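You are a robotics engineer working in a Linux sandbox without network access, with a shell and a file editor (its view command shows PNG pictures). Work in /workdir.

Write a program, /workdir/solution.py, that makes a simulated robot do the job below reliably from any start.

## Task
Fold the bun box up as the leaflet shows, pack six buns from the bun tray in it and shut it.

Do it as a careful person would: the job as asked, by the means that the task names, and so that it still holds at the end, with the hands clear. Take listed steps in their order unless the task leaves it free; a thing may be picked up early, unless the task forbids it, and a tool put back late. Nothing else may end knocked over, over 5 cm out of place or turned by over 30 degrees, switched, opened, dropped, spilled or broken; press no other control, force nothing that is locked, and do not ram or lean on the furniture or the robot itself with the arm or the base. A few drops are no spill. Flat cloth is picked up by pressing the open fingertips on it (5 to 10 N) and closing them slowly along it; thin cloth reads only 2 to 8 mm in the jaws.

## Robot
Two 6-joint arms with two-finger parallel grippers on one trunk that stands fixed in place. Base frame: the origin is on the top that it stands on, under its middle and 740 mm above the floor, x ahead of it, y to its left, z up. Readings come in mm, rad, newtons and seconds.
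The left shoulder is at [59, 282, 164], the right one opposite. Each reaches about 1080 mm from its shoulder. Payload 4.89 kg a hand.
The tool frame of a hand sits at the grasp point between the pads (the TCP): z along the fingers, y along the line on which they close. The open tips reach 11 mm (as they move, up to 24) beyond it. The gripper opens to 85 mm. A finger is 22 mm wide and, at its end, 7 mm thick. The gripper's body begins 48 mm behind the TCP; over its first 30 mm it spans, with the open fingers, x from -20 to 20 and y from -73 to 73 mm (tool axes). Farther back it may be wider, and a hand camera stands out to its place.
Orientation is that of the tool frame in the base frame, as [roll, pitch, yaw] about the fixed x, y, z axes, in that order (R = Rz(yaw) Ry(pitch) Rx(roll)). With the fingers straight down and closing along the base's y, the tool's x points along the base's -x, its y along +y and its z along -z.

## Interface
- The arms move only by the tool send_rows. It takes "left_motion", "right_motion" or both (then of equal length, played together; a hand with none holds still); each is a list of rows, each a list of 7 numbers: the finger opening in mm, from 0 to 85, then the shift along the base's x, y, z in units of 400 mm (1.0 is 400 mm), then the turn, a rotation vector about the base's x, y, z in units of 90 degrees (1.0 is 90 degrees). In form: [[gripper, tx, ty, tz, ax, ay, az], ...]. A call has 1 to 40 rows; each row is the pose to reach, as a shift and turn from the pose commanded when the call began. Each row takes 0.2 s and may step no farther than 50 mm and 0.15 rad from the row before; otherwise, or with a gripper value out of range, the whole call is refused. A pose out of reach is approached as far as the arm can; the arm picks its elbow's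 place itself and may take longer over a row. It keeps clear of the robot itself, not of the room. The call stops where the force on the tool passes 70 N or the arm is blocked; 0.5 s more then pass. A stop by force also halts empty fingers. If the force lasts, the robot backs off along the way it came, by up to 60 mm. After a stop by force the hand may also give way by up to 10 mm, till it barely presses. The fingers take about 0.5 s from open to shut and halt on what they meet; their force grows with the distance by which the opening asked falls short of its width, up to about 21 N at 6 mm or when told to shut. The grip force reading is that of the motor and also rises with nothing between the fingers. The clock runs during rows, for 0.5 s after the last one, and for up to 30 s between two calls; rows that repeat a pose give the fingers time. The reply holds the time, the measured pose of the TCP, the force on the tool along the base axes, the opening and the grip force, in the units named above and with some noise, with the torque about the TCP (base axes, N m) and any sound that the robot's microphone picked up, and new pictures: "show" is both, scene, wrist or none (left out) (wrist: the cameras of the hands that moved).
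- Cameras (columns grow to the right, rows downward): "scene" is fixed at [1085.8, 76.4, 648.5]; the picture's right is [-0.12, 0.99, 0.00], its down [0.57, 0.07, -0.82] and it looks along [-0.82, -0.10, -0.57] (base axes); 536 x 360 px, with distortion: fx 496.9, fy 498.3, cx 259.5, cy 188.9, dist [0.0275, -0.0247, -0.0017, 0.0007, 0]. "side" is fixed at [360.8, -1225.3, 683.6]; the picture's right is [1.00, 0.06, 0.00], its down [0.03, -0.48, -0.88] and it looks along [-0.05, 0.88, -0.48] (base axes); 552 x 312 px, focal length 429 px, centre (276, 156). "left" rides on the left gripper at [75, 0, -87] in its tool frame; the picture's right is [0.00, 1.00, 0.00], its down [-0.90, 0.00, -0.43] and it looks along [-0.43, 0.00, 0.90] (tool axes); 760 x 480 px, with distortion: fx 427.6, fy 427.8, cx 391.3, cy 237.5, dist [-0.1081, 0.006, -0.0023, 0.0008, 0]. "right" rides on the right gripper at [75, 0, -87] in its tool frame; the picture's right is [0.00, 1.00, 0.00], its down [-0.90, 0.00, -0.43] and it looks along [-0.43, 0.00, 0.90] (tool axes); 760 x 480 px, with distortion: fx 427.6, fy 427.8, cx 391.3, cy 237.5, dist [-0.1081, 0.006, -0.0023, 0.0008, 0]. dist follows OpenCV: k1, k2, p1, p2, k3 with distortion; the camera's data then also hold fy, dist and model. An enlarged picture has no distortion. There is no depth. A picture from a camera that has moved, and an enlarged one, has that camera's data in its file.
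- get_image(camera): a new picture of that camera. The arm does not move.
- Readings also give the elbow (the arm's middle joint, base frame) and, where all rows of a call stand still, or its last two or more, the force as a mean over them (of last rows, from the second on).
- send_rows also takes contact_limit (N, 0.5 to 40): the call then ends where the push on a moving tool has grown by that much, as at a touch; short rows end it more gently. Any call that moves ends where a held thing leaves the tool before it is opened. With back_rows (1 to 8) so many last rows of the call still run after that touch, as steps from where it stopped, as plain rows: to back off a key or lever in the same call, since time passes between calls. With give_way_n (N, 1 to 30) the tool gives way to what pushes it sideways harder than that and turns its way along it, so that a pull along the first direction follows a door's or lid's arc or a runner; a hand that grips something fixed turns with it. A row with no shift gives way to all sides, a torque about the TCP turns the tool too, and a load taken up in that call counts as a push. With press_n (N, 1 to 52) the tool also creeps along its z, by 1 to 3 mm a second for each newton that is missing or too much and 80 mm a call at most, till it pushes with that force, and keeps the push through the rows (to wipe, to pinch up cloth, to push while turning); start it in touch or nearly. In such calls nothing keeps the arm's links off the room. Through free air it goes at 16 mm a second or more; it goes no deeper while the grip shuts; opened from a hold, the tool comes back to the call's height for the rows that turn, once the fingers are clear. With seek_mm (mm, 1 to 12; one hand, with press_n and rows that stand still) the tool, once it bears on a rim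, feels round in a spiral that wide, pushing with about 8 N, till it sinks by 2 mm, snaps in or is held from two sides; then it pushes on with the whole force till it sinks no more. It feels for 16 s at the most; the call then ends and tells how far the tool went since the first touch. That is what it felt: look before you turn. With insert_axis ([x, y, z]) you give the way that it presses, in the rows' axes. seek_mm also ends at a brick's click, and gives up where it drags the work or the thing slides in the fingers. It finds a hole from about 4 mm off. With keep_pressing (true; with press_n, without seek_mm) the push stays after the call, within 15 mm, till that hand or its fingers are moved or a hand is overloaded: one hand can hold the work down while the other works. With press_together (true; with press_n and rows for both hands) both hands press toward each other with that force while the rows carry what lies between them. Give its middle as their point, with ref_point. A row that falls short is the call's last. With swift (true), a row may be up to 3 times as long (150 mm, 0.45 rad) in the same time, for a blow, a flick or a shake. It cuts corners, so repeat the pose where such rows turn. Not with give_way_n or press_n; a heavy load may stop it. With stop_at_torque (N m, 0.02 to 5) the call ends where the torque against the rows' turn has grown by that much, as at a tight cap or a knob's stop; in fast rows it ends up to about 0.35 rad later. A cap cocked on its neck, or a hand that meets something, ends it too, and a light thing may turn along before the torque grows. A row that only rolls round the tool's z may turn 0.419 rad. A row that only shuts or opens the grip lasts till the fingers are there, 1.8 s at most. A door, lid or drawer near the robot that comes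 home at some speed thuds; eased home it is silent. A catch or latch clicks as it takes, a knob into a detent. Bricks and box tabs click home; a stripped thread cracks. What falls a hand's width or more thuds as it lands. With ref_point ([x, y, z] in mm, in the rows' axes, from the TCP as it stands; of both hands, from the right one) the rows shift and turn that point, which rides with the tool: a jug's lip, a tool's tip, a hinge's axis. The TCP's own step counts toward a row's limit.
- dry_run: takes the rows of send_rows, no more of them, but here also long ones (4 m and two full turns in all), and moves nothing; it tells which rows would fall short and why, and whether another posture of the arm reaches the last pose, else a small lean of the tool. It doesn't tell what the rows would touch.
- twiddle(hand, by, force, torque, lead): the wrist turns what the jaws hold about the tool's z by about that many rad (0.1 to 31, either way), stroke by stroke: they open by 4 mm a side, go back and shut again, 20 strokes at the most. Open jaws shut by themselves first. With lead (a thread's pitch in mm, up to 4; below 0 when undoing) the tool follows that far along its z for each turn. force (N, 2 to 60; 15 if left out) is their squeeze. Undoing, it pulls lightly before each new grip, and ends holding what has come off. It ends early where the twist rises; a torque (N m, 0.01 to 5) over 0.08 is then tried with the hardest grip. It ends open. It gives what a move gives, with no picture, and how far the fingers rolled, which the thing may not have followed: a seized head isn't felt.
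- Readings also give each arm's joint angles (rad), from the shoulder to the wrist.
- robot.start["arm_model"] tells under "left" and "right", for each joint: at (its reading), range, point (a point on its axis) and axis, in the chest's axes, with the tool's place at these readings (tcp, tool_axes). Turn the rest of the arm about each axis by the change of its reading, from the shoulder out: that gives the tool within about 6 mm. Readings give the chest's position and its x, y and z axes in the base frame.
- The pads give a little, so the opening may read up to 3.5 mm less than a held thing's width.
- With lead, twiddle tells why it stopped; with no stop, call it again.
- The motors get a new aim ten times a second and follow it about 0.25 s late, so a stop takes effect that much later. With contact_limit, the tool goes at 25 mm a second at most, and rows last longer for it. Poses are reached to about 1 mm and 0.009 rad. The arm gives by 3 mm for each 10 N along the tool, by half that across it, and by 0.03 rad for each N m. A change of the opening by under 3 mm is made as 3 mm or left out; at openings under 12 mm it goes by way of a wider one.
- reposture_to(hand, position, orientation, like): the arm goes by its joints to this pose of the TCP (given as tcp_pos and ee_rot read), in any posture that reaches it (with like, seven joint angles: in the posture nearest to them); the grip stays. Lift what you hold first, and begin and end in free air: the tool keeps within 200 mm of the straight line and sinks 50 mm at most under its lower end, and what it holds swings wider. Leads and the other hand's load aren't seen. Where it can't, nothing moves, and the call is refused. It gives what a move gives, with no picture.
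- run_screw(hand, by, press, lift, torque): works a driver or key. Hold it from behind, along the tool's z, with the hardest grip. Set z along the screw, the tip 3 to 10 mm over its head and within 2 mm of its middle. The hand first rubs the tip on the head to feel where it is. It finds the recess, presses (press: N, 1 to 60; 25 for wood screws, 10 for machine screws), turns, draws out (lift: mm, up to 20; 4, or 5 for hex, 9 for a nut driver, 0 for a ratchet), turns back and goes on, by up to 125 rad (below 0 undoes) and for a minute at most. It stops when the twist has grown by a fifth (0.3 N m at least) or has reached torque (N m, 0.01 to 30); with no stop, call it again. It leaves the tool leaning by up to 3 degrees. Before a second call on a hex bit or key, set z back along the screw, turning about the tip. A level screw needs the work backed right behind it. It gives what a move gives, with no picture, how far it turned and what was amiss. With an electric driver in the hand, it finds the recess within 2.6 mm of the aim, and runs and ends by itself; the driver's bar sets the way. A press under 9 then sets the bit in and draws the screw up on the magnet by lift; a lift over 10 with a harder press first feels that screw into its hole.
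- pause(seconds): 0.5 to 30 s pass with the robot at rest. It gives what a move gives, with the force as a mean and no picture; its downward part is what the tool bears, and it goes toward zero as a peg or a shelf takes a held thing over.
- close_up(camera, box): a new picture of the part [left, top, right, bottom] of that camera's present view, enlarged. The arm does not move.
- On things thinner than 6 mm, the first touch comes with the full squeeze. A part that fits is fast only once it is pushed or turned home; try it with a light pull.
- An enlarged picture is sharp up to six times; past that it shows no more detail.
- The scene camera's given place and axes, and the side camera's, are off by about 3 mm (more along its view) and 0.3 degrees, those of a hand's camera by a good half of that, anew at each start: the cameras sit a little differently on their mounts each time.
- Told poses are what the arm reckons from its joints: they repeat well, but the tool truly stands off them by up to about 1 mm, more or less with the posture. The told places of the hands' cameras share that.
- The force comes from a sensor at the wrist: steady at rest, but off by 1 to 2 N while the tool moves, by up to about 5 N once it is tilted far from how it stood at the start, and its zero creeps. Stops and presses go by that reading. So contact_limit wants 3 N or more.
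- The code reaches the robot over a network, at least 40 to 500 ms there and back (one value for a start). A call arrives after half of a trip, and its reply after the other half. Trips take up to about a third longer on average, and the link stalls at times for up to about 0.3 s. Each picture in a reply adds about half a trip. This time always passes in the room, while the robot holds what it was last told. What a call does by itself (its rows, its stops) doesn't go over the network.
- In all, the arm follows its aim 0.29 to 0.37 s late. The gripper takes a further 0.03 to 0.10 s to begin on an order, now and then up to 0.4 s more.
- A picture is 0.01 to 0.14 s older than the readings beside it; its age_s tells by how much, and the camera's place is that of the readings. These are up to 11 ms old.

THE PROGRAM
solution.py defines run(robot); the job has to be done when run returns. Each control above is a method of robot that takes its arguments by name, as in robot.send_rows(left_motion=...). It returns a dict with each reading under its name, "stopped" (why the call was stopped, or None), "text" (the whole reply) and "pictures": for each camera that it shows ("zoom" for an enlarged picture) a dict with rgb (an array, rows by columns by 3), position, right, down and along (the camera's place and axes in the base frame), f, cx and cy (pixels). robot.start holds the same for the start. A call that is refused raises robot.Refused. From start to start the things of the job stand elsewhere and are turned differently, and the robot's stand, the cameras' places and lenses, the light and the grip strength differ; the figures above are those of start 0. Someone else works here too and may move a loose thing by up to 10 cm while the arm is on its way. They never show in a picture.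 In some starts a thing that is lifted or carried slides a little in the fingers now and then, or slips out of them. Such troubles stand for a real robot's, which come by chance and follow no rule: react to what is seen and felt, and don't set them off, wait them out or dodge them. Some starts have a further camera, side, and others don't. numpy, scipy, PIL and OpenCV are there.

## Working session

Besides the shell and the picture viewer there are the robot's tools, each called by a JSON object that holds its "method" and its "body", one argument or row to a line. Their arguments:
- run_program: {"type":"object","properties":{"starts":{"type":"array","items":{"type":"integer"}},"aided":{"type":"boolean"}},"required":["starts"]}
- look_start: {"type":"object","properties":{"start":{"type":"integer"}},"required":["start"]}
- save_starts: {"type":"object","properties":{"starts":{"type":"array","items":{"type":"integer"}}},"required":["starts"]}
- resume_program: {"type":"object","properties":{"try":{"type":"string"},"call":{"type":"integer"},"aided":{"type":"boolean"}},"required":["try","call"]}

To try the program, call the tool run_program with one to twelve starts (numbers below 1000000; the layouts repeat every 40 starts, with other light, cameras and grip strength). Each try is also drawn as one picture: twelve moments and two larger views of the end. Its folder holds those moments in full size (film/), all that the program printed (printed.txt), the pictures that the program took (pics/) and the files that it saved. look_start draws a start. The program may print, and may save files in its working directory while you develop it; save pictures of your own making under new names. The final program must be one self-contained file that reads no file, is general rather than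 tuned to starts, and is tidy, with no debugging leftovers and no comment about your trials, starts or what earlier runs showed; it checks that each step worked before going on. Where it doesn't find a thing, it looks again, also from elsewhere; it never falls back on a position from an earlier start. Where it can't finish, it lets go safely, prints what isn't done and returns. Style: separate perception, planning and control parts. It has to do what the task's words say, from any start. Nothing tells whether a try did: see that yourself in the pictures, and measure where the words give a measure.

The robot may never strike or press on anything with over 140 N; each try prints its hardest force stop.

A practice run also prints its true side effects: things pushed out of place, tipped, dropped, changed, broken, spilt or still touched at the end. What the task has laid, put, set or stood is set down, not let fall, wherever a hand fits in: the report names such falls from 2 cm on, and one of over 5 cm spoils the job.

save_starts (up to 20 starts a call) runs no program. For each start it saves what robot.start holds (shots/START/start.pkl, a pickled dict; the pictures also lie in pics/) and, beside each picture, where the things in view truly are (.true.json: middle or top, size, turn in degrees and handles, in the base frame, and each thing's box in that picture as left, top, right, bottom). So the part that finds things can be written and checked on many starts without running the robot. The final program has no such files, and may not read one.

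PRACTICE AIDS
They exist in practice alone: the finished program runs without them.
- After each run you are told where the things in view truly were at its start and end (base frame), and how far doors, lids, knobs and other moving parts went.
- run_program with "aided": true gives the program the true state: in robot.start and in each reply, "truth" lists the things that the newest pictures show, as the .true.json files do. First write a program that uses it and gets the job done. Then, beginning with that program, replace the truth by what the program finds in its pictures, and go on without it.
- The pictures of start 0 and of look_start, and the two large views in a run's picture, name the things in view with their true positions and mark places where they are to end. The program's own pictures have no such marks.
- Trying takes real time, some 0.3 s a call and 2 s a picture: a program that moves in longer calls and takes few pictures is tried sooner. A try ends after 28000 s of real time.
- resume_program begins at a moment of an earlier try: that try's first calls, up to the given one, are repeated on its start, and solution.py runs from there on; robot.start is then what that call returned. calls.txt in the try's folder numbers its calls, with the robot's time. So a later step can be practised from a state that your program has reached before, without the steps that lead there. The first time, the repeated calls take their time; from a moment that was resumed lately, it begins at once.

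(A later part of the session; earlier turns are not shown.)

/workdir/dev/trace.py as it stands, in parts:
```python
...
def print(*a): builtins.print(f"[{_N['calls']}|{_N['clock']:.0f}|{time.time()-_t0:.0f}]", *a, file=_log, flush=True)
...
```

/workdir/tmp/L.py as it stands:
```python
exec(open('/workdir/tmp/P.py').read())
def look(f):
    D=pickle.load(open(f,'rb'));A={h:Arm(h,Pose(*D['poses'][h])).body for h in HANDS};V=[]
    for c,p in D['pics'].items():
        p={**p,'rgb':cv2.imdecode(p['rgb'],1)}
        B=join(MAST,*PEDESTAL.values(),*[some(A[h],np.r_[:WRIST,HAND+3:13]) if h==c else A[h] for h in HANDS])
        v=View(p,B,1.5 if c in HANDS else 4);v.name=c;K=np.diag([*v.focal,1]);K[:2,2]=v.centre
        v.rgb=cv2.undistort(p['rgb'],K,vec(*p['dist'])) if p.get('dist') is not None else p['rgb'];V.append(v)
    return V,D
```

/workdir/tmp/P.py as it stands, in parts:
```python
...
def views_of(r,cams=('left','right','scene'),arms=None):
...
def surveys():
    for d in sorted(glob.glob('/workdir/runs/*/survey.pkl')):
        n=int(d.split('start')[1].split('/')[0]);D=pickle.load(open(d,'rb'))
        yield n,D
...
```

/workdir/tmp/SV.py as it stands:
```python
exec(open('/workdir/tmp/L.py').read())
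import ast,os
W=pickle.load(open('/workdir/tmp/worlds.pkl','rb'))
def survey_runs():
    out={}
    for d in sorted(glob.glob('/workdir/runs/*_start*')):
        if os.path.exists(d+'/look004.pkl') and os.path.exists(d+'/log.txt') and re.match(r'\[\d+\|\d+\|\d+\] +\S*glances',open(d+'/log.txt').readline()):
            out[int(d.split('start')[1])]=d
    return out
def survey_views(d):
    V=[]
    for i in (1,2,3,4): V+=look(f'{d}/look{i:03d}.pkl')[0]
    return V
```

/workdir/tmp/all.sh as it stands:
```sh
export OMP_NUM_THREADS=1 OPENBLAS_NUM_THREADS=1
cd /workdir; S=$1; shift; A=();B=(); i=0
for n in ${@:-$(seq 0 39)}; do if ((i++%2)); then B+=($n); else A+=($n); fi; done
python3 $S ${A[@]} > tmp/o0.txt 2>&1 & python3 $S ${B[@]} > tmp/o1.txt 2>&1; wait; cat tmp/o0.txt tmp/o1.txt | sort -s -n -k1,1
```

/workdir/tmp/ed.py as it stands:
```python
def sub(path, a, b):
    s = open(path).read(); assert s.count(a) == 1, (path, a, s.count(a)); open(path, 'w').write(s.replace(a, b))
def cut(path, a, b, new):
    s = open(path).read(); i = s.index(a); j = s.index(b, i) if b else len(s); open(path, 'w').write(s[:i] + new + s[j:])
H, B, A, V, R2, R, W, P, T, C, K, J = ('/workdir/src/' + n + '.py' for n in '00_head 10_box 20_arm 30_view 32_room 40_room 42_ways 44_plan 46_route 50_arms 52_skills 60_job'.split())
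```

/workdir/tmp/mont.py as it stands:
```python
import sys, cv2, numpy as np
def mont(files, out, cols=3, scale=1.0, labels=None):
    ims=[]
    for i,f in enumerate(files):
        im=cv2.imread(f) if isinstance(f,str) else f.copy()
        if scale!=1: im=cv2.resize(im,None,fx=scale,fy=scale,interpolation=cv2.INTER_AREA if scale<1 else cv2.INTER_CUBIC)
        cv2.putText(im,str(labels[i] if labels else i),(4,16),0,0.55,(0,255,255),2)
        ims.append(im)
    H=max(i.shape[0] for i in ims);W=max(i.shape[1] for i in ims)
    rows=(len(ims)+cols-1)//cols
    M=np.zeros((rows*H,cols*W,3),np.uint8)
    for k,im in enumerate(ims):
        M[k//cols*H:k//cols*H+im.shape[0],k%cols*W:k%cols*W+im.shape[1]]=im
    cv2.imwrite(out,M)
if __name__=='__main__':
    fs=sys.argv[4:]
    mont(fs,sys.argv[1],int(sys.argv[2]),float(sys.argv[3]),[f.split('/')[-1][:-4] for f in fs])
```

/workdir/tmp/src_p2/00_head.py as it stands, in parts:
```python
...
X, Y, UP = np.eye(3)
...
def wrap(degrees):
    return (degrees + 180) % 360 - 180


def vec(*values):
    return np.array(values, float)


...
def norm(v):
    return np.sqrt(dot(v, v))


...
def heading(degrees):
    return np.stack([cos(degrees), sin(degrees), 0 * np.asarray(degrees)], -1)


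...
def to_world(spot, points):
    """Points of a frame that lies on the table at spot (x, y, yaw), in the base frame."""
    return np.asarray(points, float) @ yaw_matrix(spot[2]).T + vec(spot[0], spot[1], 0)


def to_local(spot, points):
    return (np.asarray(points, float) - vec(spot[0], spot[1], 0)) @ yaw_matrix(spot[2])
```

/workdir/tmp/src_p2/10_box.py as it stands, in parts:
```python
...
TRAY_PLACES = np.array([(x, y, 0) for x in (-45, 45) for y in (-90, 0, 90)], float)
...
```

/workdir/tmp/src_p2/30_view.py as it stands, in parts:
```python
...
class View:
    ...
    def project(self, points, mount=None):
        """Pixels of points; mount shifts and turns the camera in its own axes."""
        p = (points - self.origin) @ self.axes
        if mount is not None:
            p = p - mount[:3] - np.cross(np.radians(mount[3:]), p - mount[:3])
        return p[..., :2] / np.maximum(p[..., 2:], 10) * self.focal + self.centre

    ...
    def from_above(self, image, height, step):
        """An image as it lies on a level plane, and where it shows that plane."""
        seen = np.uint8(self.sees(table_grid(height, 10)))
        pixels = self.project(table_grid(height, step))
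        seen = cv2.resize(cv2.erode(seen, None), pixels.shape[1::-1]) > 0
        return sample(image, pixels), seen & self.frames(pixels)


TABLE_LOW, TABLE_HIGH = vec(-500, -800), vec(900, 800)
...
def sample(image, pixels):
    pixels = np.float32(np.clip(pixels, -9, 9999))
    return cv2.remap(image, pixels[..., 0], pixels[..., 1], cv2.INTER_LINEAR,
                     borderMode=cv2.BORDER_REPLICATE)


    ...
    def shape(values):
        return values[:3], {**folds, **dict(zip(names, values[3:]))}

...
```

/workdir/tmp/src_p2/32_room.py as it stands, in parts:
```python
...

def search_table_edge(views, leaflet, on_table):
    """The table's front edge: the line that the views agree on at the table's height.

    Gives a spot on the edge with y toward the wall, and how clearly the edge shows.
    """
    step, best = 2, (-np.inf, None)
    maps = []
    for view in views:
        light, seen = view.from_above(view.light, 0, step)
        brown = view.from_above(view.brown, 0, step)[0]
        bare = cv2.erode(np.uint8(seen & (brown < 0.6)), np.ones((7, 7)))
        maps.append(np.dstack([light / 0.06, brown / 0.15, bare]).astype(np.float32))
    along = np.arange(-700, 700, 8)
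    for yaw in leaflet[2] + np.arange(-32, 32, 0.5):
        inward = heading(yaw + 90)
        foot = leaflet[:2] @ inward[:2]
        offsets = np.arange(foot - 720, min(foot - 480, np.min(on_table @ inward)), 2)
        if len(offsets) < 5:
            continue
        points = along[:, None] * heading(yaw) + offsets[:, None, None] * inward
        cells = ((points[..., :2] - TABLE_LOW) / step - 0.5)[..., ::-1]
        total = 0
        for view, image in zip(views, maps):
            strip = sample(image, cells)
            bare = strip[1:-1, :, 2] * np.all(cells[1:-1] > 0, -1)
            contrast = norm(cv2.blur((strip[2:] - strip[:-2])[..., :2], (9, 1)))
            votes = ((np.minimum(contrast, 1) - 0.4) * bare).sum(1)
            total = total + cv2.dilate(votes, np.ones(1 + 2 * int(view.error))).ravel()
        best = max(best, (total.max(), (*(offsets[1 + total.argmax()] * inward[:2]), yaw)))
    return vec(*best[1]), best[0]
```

```bash
cd /workdir/tmp && cat > ed1.py <<'E'
exec(open('/workdir/tmp/SV.py').read())
import sys
S={n:('d',d) for n,d in survey_runs().items()};S.update({n:('s',D) for n,D in surveys()})
def get(n):
    k,D=S[n]
    if k=='d': return survey_views(D)
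    V=[]
    for i,r in enumerate(D): V+=views_of(r,('left','right','scene') if i==3 else ('left','right'))
    return V
def votes(views,leaflet,on_table,mode):
    step=2;maps=[]
    for view in views:
        img=np.dstack([view.light/0.06,view.brown/0.15]).astype(np.float32)
        if mode: img=cv2.medianBlur(cv2.morphologyEx(img,cv2.MORPH_CLOSE,np.ones((5,5))),3)
        top,seen=view.from_above(img,0,step)
        bare=cv2.erode(np.uint8(seen&(top[...,1]<4)),np.ones((7,7)))
        maps.append(np.dstack([top,bare]).astype(np.float32))
    along=np.arange(-800,800,8);R=[]
    for yaw in leaflet[2]+np.arange(-32,32,0.5):
        inward=heading(yaw+90);foot=leaflet[:2]@inward[:2]
        offsets=np.arange(foot-740,min(foot-460,np.min(on_table@inward)),2)
        if len(offsets)<5: continue
        points=along[:,None]*heading(yaw)+offsets[:,None,None]*inward
        cells=((points[...,:2]-TABLE_LOW)/step-0.5)[...,::-1];T=[]
        for view,image in zip(views,maps):
            strip=sample(image,cells);bare=strip[1:-1,:,2]*np.all((cells[1:-1]>0)&(cells[1:-1]<image.shape[1::-1]),-1)
            d=cv2.blur((strip[2:]-strip[:-2])[...,:2],(9,1));c=norm(d)
            if mode==2: c=c-norm(cv2.blur(d,(1,15)))
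            v=((np.minimum(c,1)-0.4)*bare).sum(1)
            T.append(cv2.dilate(v,np.ones(1+2*int(view.error))).ravel())
        R+=[(yaw,o,t) for o,t in zip(offsets[1:-1],np.array(T).T)]
    return np.array([r[:2] for r in R]),np.array([r[2] for r in R])
if __name__=='__main__':
  for n in map(int,sys.argv[1:]):
    w=W[n%40];V=get(n);on=np.vstack([to_world(w['box'],[0*UP]),to_world(w['tray'],TRAY_PLACES),0*UP])
    true=-to_local(w['edge'],vec(0,0,0))[1];s=f'{n} true {true:.0f}'
    for mode in (0,1,2):
        P,T=votes(V,w['leaflet'],on,mode);ok=(abs(P[:,1]-true)<14)&(abs(wrap(P[:,0]-w['edge'][2]))<2);far=abs(P[:,1]-true)>25
        for f in (T.sum(1),np.sqrt(np.maximum(T,0)).sum(1)): s+=f' | {f[ok].max():.0f} {f[far].max():.0f}'
    print(s,flush=True)
E
cd ..; timeout 560 bash tmp/all.sh tmp/ed1.py 200 202 203 205 207 210 212 220 221 225 228 237 40 41 42 43 44 45 57 58 62 65 76 77
```

```text
Traceback (most recent call last):
  File "/workdir/tmp/ed1.py", line 35, in <module>
    w=W[n%40];V=get(n);on=np.vstack([to_world(w['box'],[0*UP]),to_world(w['tray'],TRAY_PLACES),0*UP])
                ~~~^^^
  File "/workdir/tmp/ed1.py", line 8, in get
    for i,r in enumerate(D): V+=views_of(r,('left','right','scene') if i==3 else ('left','right'))
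                                ~~~~~~~~^^^^^^^^^^^^^^^^^^^^^^^^^^^^^^^^^^^^^^^^^^^^^^^^^^^^^^^^^^
  File "<string>", line 10, in views_of
  File "<string>", line 8, in pose_of
KeyError: 'left_tcp_pos'
Traceback (most recent call last):
  File "/workdir/tmp/ed1.py", line 35, in <module>
    w=W[n%40];V=get(n);on=np.vstack([to_world(w['box'],[0*UP]),to_world(w['tray'],TRAY_PLACES),0*UP])
                ~~~^^^
  File "/workdir/tmp/ed1.py", line 8, in get
    for i,r in enumerate(D): V+=views_of(r,('left','right','scene') if i==3 else ('left','right'))
                                ~~~~~~~~^^^^^^^^^^^^^^^^^^^^^^^^^^^^^^^^^^^^^^^^^^^^^^^^^^^^^^^^^^
  File "<string>", line 10, in views_of
  File "<string>", line 8, in pose_of
KeyError: 'left_tcp_pos'
200 true -437 | 145 43 | 27 14 | 144 34 | 27 12 | 138 -21 | 25 4
202 true -535 | 173 2 | 30 7 | 170 -2 | 30 7 | 155 -34 | 28 3
203 true -384 | 157 51 | 31 16 | 149 35 | 30 13 | 137 -8 | 29 10
205 true -385 | 112 115 | 24 23 | 112 65 | 24 16 | 111 14 | 24 10
207 true -442 | 168 39 | 31 12 | 145 8 | 29 11 | 131 -9 | 27 5
210 true -440 | 185 47 | 33 16 | 166 33 | 30 13 | 158 -17 | 28 8
212 true -436 | 197 51 | 35 15 | 196 26 | 35 12 | 178 -44 | 34 5
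220 true -437 | 206 47 | 32 14 | 196 31 | 31 10 | 186 -45 | 31 4
221 true -431 | 131 44 | 27 15 | 120 19 | 26 11 | 98 -22 | 23 6
225 true -341 | 114 27 | 21 11 | 101 -10 | 20 10 | 61 -46 | 16 7
228 true -432 | 175 -2 | 31 9 | 171 -10 | 31 6 | 166 -42 | 30 4
237 true -134 | 8 7 | 4 6 | 3 5 | 4 6 | -3 -15 | 4 2
```

```bash
cd /workdir/tmp && python3 - <<'E'
exec(open('/workdir/tmp/SV.py').read())
from mont import mont
for n,D in surveys(): print([list(d.keys())[:3] if isinstance(d,dict) else type(d) for d in D],[list(d['pictures']) for d in D]);break
d='/workdir/runs/055_start237';ims=[];labs=[]
for f in sorted(glob.glob(d+'/look*.pkl')):
    for v in look(f)[0]:
        im=v.rgb[...,::-1].copy();P=to_world(W[37]['edge'],[(x,0,0) for x in range(-900,900,25)]);P=P[(P-v.origin)@v.axes[:,2]>30]
        for p in v.project(P): cv2.circle(im,tuple(np.int32(np.clip(p,-9999,9999))),2,(0,255,0),-1)
        ims.append(im);labs.append(f[-7:-4]+v.name)
mont(ims[:12],'o.png',3,.55,labs)
E
```

```text
[['stopped', 'text', 'clock'], ['stopped', 'text', 'clock'], ['stopped', 'text', 'clock'], ['stopped', 'text', 'taken']] [['scene', 'right', 'left', 'side'], ['scene', 'right', 'left'], ['scene', 'right', 'left'], ['side']]
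```

View /workdir/tmp/o.png

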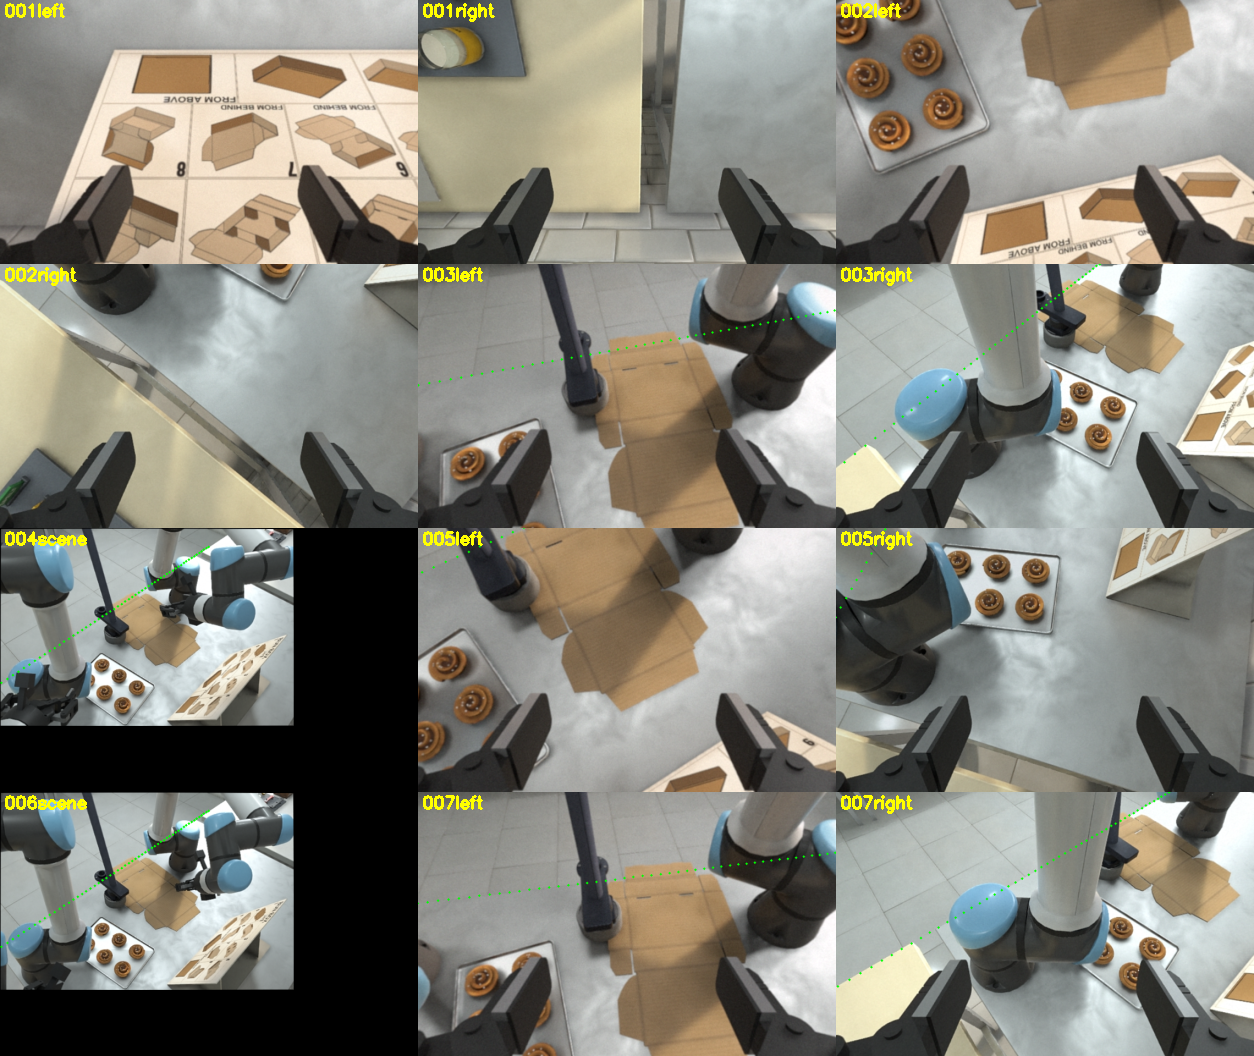

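```bash
cd /workdir/tmp && python3 - <<'E'
from ed import *
s=open(R2).read();s=s[:s.index('def search_table_edge')]+'''def search_table_edge(views, leaflet, on_table):
    """The table's front edge: the sharp step in colour that the views agree on at the table's height.

    Gives a spot on the edge with y toward the wall, and by how much that line beats all others.
    """
    step, maps, lines = 2, [], []
    for view in views:
        colour = np.dstack([view.light / 0.05, view.brown / 0.15]).astype(np.float32)
        without_joints = cv2.medianBlur(cv2.morphologyEx(colour, cv2.MORPH_CLOSE, np.ones((5, 5))), 3)
        colour, seen = view.from_above(without_joints, 0, step)
        bare = cv2.erode(np.uint8(seen & (colour[..., 1] < 4)), np.ones((7, 7)), borderValue=0)
        maps.append(np.dstack([colour, bare]).astype(np.float32))
    for yaw in leaflet[2] + np.arange(-32, 32, 0.5):
        inward = heading(yaw + 90)
        foot = leaflet[:2] @ inward[:2]
        offsets = np.arange(foot - 740, min(foot - 460, np.min(on_table @ inward)), step)
        if len(offsets) < 5:
            continue
        points = np.arange(-800, 800, 8)[:, None] * heading(yaw) + offsets[:, None, None] * inward
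        cells = ((points[..., :2] - TABLE_LOW) / step - 0.5)[..., ::-1]
        total = 0
        for view, image in zip(views, maps):
            strip = sample(image, cells)
            slope = cv2.blur((strip[2:] - strip[:-2])[..., :2], (9, 1))
            sharp = np.minimum(norm(slope) - norm(cv2.blur(slope, (1, 15))), 1)
            votes = ((sharp - 0.3) * strip[1:-1, :, 2]).sum(1)
            total = total + cv2.dilate(votes, np.ones(1 + 2 * int(view.error))).ravel()
        lines += zip(total, offsets[1:], itertools.repeat(yaw))
    best, offset, yaw = max(lines, default=(0, 0, 0))
    rival = max((score for score, at, _ in lines if abs(at - offset) > 25), default=0)
    return offset * heading(yaw + 90) + yaw * UP, best - max(rival, 0)
'''
open(R2,'w').write(s)
E
cat > ed2.py <<'E'
exec(open('/workdir/tmp/SV.py').read())
S={n:('d',d) for n,d in survey_runs().items()};S.update({n:('s',D) for n,D in surveys()})
def get(n):
    k,D=S[n]
    if k=='d': return survey_views(D)
    V=[]
    for i,r in enumerate(D[:3]): V+=views_of(r,('left','right','scene') if i==2 else ('left','right'))
    return V
if __name__=='__main__':
  for n in map(int,sys.argv[1:]):
    w=W[n%40];V=get(n);on=np.vstack([to_world(w['box'],[0*UP]),to_world(w['tray'],TRAY_PLACES),0*UP])
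    sets=[V]
    if n==237: sets+=[V[:-1]+sum((look(f'{S[n][1]}/look{i:03d}.pkl')[0] for i in k),[]) for k in((5,6),(5,7,8))]
    for V in sets:
        t=time.time();e,lead=search_table_edge(V,w['leaflet'],on)
        print(n,round(float(to_local(e,vec(0,0,0))[1])),round(float(wrap(e[2])),1),'true',round(float(to_local(w['edge'],vec(0,0,0))[1])),f'lead {lead:.0f} {time.time()-t:.0f}s',flush=True)
E
cd ..; timeout 560 bash tmp/all.sh tmp/ed2.py 200 202 203 205 207 210 212 220 221 225 228 237 40 41 42 43 44 45 57 58 62 65 76 77 | paste - -
```

```text
40 435 45.4 true 437 lead 192 3s	41 388 45.1 true 387 lead 157 3s
42 532 90.1 true 535 lead 156 3s	43 384 45.0 true 384 lead 96 2s
44 436 45.0 true 433 lead 181 2s	45 384 45.0 true 385 lead 122 2s
57 432 89.9 true 431 lead 283 3s	58 530 89.9 true 531 lead 233 3s
62 579 90.0 true 581 lead 203 2s	65 337 -44.6 true 341 lead 188 3s
76 434 90.1 true 432 lead 176 3s	77 129 -90.4 true 134 lead 44 3s
200 435 45.4 true 437 lead 164 3s	202 532 90.1 true 535 lead 192 3s
203 380 44.5 true 384 lead 133 2s	205 384 45.5 true 385 lead 76 3s
207 433 45.0 true 442 lead 167 3s	210 431 44.9 true 440 lead 166 3s
212 432 45.3 true 436 lead 209 3s	220 435 45.0 true 437 lead 218 3s
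221 432 44.8 true 431 lead 110 3s	225 337 -44.6 true 341 lead 102 4s
228 432 44.8 true 432 lead 199 4s	237 133 -90.4 true 134 lead 7 4s
237 133 -90.4 true 134 lead 8 4s	237 133 -90.4 true 134 lead 25 5s
```

```bash
cd /workdir && wc -l src/*.py && cat src/00_head.py src/10_box.py src/20_arm.py
```

```text
    88 src/00_head.py
    68 src/10_box.py
   187 src/20_arm.py
   220 src/30_view.py
   138 src/32_room.py
   141 src/40_room.py
   323 src/42_ways.py
   295 src/44_plan.py
   121 src/46_route.py
   136 src/50_arms.py
   184 src/52_skills.py
   406 src/60_job.py
  2307 total
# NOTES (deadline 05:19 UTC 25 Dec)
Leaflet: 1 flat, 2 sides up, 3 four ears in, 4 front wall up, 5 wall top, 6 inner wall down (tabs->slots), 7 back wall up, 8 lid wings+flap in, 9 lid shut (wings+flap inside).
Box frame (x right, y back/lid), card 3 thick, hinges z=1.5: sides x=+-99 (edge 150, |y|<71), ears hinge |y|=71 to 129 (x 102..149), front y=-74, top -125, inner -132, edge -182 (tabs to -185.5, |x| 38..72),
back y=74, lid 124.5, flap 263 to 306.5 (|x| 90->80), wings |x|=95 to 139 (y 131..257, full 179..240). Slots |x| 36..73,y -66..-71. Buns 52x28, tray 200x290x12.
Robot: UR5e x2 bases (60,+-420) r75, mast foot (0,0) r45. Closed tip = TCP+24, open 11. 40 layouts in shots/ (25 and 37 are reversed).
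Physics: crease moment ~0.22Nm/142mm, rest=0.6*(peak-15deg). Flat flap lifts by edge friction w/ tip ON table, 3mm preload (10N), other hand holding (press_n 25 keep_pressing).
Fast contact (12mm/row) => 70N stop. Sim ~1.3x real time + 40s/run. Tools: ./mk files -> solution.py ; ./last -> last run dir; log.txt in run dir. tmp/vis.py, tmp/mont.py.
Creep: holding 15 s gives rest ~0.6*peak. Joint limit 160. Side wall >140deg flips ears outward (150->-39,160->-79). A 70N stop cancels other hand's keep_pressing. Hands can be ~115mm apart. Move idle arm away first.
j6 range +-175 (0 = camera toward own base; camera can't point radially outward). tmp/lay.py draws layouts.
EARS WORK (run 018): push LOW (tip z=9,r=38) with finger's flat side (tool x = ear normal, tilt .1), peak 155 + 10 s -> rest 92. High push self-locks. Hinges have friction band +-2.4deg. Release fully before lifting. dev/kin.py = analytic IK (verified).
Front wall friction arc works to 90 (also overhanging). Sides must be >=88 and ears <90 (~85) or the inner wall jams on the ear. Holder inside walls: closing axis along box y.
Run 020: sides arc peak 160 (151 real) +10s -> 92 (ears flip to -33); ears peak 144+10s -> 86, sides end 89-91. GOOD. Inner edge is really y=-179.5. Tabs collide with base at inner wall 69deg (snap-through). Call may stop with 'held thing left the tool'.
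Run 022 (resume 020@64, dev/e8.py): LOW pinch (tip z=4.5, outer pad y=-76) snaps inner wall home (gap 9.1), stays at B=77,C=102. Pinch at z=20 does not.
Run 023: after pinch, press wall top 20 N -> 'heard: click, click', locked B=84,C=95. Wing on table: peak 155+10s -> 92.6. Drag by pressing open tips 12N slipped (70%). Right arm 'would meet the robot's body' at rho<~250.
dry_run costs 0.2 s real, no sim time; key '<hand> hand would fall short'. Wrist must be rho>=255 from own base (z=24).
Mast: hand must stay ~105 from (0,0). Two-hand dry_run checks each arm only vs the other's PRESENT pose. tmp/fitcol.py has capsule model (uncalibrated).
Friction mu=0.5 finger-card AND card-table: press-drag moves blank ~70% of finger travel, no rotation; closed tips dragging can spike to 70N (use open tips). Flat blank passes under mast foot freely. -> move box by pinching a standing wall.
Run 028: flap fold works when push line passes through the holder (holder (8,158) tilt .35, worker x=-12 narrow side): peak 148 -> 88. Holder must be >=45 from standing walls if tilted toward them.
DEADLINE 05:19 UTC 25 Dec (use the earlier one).
"""Folds the bun box up, packs six buns in it and shuts it.

Lengths are in mm and angles in degrees. The parts, in this order: the models of the box and
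the arms, perception, planning, control, and the job that ties them together.
"""
import copy
import itertools
import re
from collections import Counter, namedtuple

import cv2
import numpy as np
from scipy.sparse import csr_matrix
from scipy.sparse.csgraph import dijkstra
from scipy.spatial.transform import Rotation

X, Y, UP = np.eye(3)
DOWN = -UP
HANDS = ('left', 'right')


class Trouble(Exception):
    """A step did not go as planned."""


class NoRoom(Trouble):
    """The planner finds no way."""


class Blocked(Trouble):
    """The arms' controller will not go there."""


def other(hand):
    return HANDS[hand == 'left']


def sin(degrees):
    return np.sin(np.radians(degrees))


def cos(degrees):
    return np.cos(np.radians(degrees))


def wrap(degrees):
    return (degrees + 180) % 360 - 180


def vec(*values):
    return np.array(values, float)


def dot(a, b):
    return np.einsum('...i,...i->...', a, b)


def norm(v):
    return np.sqrt(dot(v, v))


def unit(v):
    v = np.asarray(v, float)
    return v / (norm(v)[..., None] + 1e-12)


def turn(axis, degrees):
    return Rotation.from_rotvec(unit(axis) * np.radians(degrees)).as_matrix()


def heading(degrees):
    return np.stack([cos(degrees), sin(degrees), 0 * np.asarray(degrees)], -1)


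def yaw_matrix(degrees):
    x = heading(degrees)
    return np.stack([x, np.cross(UP, x), np.broadcast_to(UP, x.shape)], -1)


def to_world(spot, points):
    """Points of a frame that lies on the table at spot (x, y, yaw), in the base frame."""
    return np.asarray(points, float) @ yaw_matrix(spot[2]).T + vec(spot[0], spot[1], 0)


def to_local(spot, points):
    return (np.asarray(points, float) - vec(spot[0], spot[1], 0)) @ yaw_matrix(spot[2])


# ---------------------------------------------------------------- model: the things of the job

# The box frame lies under the middle of the box's floor, with y toward the lid. A panel turns up
# about the line that lies `hinge` along `out` in the flat blank.
Panel = namedtuple('Panel', 'parent out hinge outline')

CARD = 3
BUN_RADIUS, BUN_LEVEL = 26, 23  # of its body, and the height at which it shows widest
TRAY_HALF = vec(100, 145)
TRAY_PLACES = np.array([(x, y, 0) for x in (-45, 45) for y in (-90, 0, 90)], float)
LEAFLET_HALF_WIDTH, LEAFLET_LENGTH, LEAFLET_LEAN = 210, 300, 28
SIDES = {'left': -1, 'right': 1}
ENDS = {'front': -1, 'back': 1}


def symmetric(*half):
    return np.array(half + tuple((-x, y) for x, y in half[::-1]), float)


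def blank_panels():
    panels = {
        'floor': Panel(None, Y, 0, symmetric((99, -74), (99, 74))),
        'front': Panel('floor', -Y, 74, symmetric((99, -125), (99, -74))),
        'rim': Panel('front', -Y, 125, symmetric((97, -132), (97, -125))),
        'inner': Panel('rim', -Y, 132, symmetric((94.5, -179.5), (97, -132))),
        'back': Panel('floor', Y, 74, symmetric((99, 74), (99, 124.5))),
        'lid': Panel('back', Y, 124.5, symmetric((95.5, 124.5), (95.5, 263))),
        'flap': Panel('lid', Y, 263, symmetric((90, 263), (78.5, 305.5))),
    }
    for side, sx in SIDES.items():
        panels[f'{side} wall'] = Panel('floor', sx * X, 99, vec(sx, 1) * vec(
            (99, -71), (150.5, -71), (150.5, 71), (99, 71)))
        panels[f'{side} wing'] = Panel('lid', sx * X, 95, vec(sx, 1) * vec(
            (95, 130), (120, 147), (138.5, 177), (138.5, 240), (95, 257)))
        for end, sy in ENDS.items():
            panels[f'{side} {end} ear'] = Panel(f'{side} wall', sy * Y, 71, vec(sx, sy) * vec(
                (103, 71), (149, 71), (149, 113), (138, 129.5), (103, 129.5)))
    return panels


PANELS = blank_panels()


def panel_frames(folds):
    """For each panel, the turn and shift that take it from the flat blank to its place."""
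    frames = {}
    for name, (parent, out, hinge, _) in PANELS.items():
        R, t = frames.get(parent, (np.eye(3), np.zeros(3)))
        if folds.get(name):
            own, pivot = turn(np.cross(out, UP), folds[name]), out * hinge + UP * CARD / 2
            R, t = R @ own, t + R @ (pivot - own @ pivot)
        frames[name] = R, t
    return frames


def on_panel(frame, points, level=CARD / 2):
    R, t = frame
    return np.asarray(points) @ R[:, :2].T + level * R[:, 2] + t


def along_outline(outline, step):
    """Points along a polygon, and its direction at each."""
    points, ways = [], []
    for a, b in zip(outline, np.roll(outline, -1, 0)):
        count = max(1, round(norm(b - a) / step))
        points += [a + (b - a) * (i + 0.5) / count for i in range(count)]
        ways += [unit(b - a)] * count
    return np.array(points), np.array(ways)
# ---------------------------------------------------------------- model: the arms

Pose = namedtuple('Pose', 'p R gap')
Capsules = namedtuple('Capsules', 'a b r')

SIDE = {'left': 1, 'right': -1}
SHOULDER = {hand: vec(60, 420 * side, 164) for hand, side in SIDE.items()}
UPPER_ARM, FOREARM, WRIST_OFFSET, WRIST_LINK, WRIST_TO_TCP = 425, 392.2, 133.3, 100, 242
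CAMERA_TILT = 25.5

# The capsules of an arm: shoulder, upper arm, elbow, forearm, two wrist links, and from HAND on
# the hand's body, palm, camera, two knuckles and, from FINGERS on, two fingers.
ARM_RADII = vec(66, 52, 58, 42, 48, 41, 40, 22, 21, 11, 11, 11, 11)
KEPT_FREE = vec(21, 24, 42, 12, 17, 0, 4, 0, 0, 0, 0, 0, 0)  # between the arms, beyond these radii
WRIST, HAND, FINGERS = 4, 6, 11


def capsules(*items):
    a, b, r = zip(*items)
    return Capsules(np.array(a, float), np.array(b, float), np.array(r, float))


def join(*groups):
    return Capsules(*(np.concatenate(field) for field in zip(*groups)))


def some(group, index):
    return Capsules(group.a[..., index, :], group.b[..., index, :], group.r[index])


MAST = capsules(((25, 0, 20), (-200, 0, 900), 22), ((0, 0, 0), (0, 0, 25), 50),
                ((15, 0, 70), (-90, 0, 70), 35))
PEDESTAL = {hand: capsules((at - 164 * UP, at, 76)) for hand, at in SHOULDER.items()}


def clearance(one, two, extra=0):
    """The least distance between two groups of capsules; both may come in batches."""
    a, u, b, v = (np.asarray(part, np.float32)
                  for part in (one.a, one.b - one.a, two.a, two.b - two.a))

    def pairs(p, q):
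        return np.tensordot(p, q, (-1, -1)) if q.ndim == 2 else p @ q.swapaxes(-1, -2)

    uu, vv = dot(u, u)[..., None] + 1e-3, dot(v, v)[..., None, :] + 1e-3
    uv, uw = pairs(u, v), dot(u, a)[..., None] - pairs(u, b)
    vw = pairs(a, v) - dot(v, b)[..., None, :]
    ww = dot(a, a)[..., None] + dot(b, b)[..., None, :] - 2 * pairs(a, b)
    s = np.clip((uv * vw - vv * uw) / (1.00001 * uu * vv - uv * uv), 0, 1)
    t = np.clip((uv * s + vw) / vv, 0, 1)
    s = np.clip((uv * t - uw) / uu, 0, 1)
    apart = np.sqrt(abs(ww + s * (s * uu + 2 * (uw - t * uv)) + t * (t * vv - 2 * vw)))
    return (apart - np.float32(one.r[:, None] + two.r + extra)).min((-1, -2))


def arm_clearance(one, two):
    """The clearance of two arms as their controller sees it; `two` may hold several poses."""
    palm = np.outer(np.arange(len(ARM_RADII)) <= HAND, np.eye(len(ARM_RADII))[HAND + 1]) * 16
    extra = KEPT_FREE[:, None] + KEPT_FREE + palm + palm.T
    return clearance(one, two, np.tile(extra, len(two.r) // len(ARM_RADII)))


def tip_reach(gap):
    """How far the fingertips stand out beyond the TCP at this opening."""
    return 24 + 57.15 * (np.sqrt(1 - (np.asarray(gap) / 114.3 - 0.0924) ** 2) - 0.9957)


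def tool_axes(along, closing):
    z = unit(along)
    y = unit(closing - z * dot(closing, z))
    return np.column_stack([np.cross(y, z), y, z])


def tip_at(point, R, gap=0):
    return Pose(point - R[:, 2] * tip_reach(gap), R, gap)


def shifted(pose, by):
    return pose._replace(p=pose.p + by)


def stack(poses):
    return Pose(*(np.array(field, float) for field in zip(*poses)))


def placed(spot, pose):
    """Poses given in the box frame, in the base frame; a batch of spots adds a first axis."""
    spot = np.asarray(spot, float)
    spot = spot.reshape(spot.shape[:-1] + (1,) * np.ndim(pose.gap) + (3,))
    M = yaw_matrix(spot[..., 2])
    p = dot(M, pose.p[..., None, :]) + spot * vec(1, 1, 0)
    return Pose(p, M @ pose.R, pose.gap + 0 * p[..., 0])


def hand_segments(pose):
    """The two ends of each capsule from HAND on."""
    p, (x, y, z) = pose.p, np.moveaxis(pose.R, -1, 0)
    gap = np.asarray(pose.gap, float)[..., None]
    wide = gap / 85
    ends = [(p - 255 * z, p - 135 * z), (p - 76 * z - 22 * y, p - 76 * z + 22 * y),
            (p + 82 * x - 98 * z, p + 45 * x - 116 * z)]
    ends += [(p + s * (52 + 13 * wide) * y - (62 + 22 * wide) * z,
              p + s * (22 + 44 * wide) * y - (26 + 12 * wide) * z) for s in (1, -1)]
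    ends += [(p + s * (gap / 2 + 4) * y - (45 + 5 * wide) * z,
              p + s * (gap / 2 + 2) * y + (tip_reach(gap) - 10) * z) for s in (1, -1)]
    return ends


def as_capsules(ends, radii):
    return Capsules(*(np.stack(np.broadcast_arrays(*field), -2) for field in zip(*ends)), radii)


def hand_capsules(pose):
    return as_capsules(hand_segments(pose), ARM_RADII[HAND:])


def wrist_axes(hand, p, z):
    """The wrist's centre from the shoulder, the arm's plane and the axis of the fifth joint."""
    side = SIDE[hand]
    wrist = p - WRIST_TO_TCP * z - SHOULDER[hand]
    out = np.maximum(norm(wrist[..., :2]), WRIST_OFFSET + 1)
    swing = np.degrees(np.arctan2(wrist[..., 1], wrist[..., 0])
                       + side * np.arcsin(WRIST_OFFSET / out))
    ahead = heading(swing)
    inward = side * np.cross(ahead, UP)
    return wrist, swing, ahead, inward, side * unit(np.cross(inward, z))


class Arm:
    """The joint angles and the capsules of an arm at a pose, or at a batch of poses."""

    def __init__(self, hand, pose):
        z, x = pose.R[..., 2], pose.R[..., 0]
        wrist, self.swing, ahead, inward, fifth = wrist_axes(hand, pose.p, z)
        span = wrist - WRIST_LINK * fifth
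        far, high = dot(span, ahead), span[..., 2]
        self.bend = np.degrees(np.arccos(np.clip(
            (far ** 2 + high ** 2 - UPPER_ARM ** 2 - FOREARM ** 2) / (2 * UPPER_ARM * FOREARM),
            -1, 1)))
        self.lean = np.degrees(np.arctan2(far, high) - np.arctan2(
            FOREARM * sin(self.bend), UPPER_ARM + FOREARM * cos(self.bend)))
        self.roll = np.degrees(np.arctan2(dot(np.cross(fifth, x), z), -dot(fifth, x)))
        base = SHOULDER[hand]
        elbow = base + UPPER_ARM * (ahead * sin(self.lean)[..., None]
                                    + UP * cos(self.lean)[..., None])
        centre = base + wrist
        first = centre - WRIST_LINK * fifth - WRIST_OFFSET * inward
        ends = [(base + 38 * inward, base + 150 * inward),
                (base + 138 * inward, elbow + 138 * inward),
                (elbow + 20 * inward, elbow + 145 * inward), (elbow, first),
                (first, first + 110 * inward), (centre - 122 * fifth, centre)]
        self.hand = hand
        self.body = as_capsules(ends + hand_segments(pose), ARM_RADII)

    def own_margin(self):
        """How far the arm is from its joints' ends and from its own pedestal and shoulder."""
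        joints = np.minimum.reduce([2 * (168 - abs(self.roll)), 3 * (160 - self.bend),
                                    self.bend - 15, 160 - abs(self.swing)])
        return np.minimum.reduce([
            joints,
            clearance(some(self.body, slice(WRIST, None)), PEDESTAL[self.hand]) - 16,
            clearance(some(self.body, slice(WRIST + 1, None)), some(self.body, slice(2))) - 20])


def rolled(hand, p, z, roll):
    """The tool's axes, given its z and the angle of the last joint."""
    fifth = wrist_axes(hand, p, z)[4]
    x = np.cross(z, fifth) * sin(roll)[..., None] - fifth * cos(roll)[..., None]
    return np.stack([x, np.cross(z, x), z], -1)


def stance_of(hand, pose):
    """A pose as numbers between which the arm moves well.

    They are the TCP's bearing and distance from the shoulder, its height, two tilts and the roll.
    """
    out = pose.p - SHOULDER[hand]
    bearing = np.degrees(np.arctan2(out[1], out[0]))
    tilts = (pose.R[:, 2] @ yaw_matrix(bearing))[:2]
    return vec(bearing, norm(out[:2]), pose.p[2], *tilts, Arm(hand, pose).roll)


def posed(hand, stances, gap):
    bearing, out, height, ahead, aside, roll = np.moveaxis(stances, -1, 0)
    p = SHOULDER[hand] * (1, 1, 0) + out[..., None] * heading(bearing) + height[..., None] * UP
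    z = np.stack([ahead, aside, -np.sqrt(1 - ahead ** 2 - aside ** 2)], -1)
    z = dot(yaw_matrix(bearing), z[..., None, :])
    return Pose(p, rolled(hand, p, z, roll), gap + 0 * roll)
```

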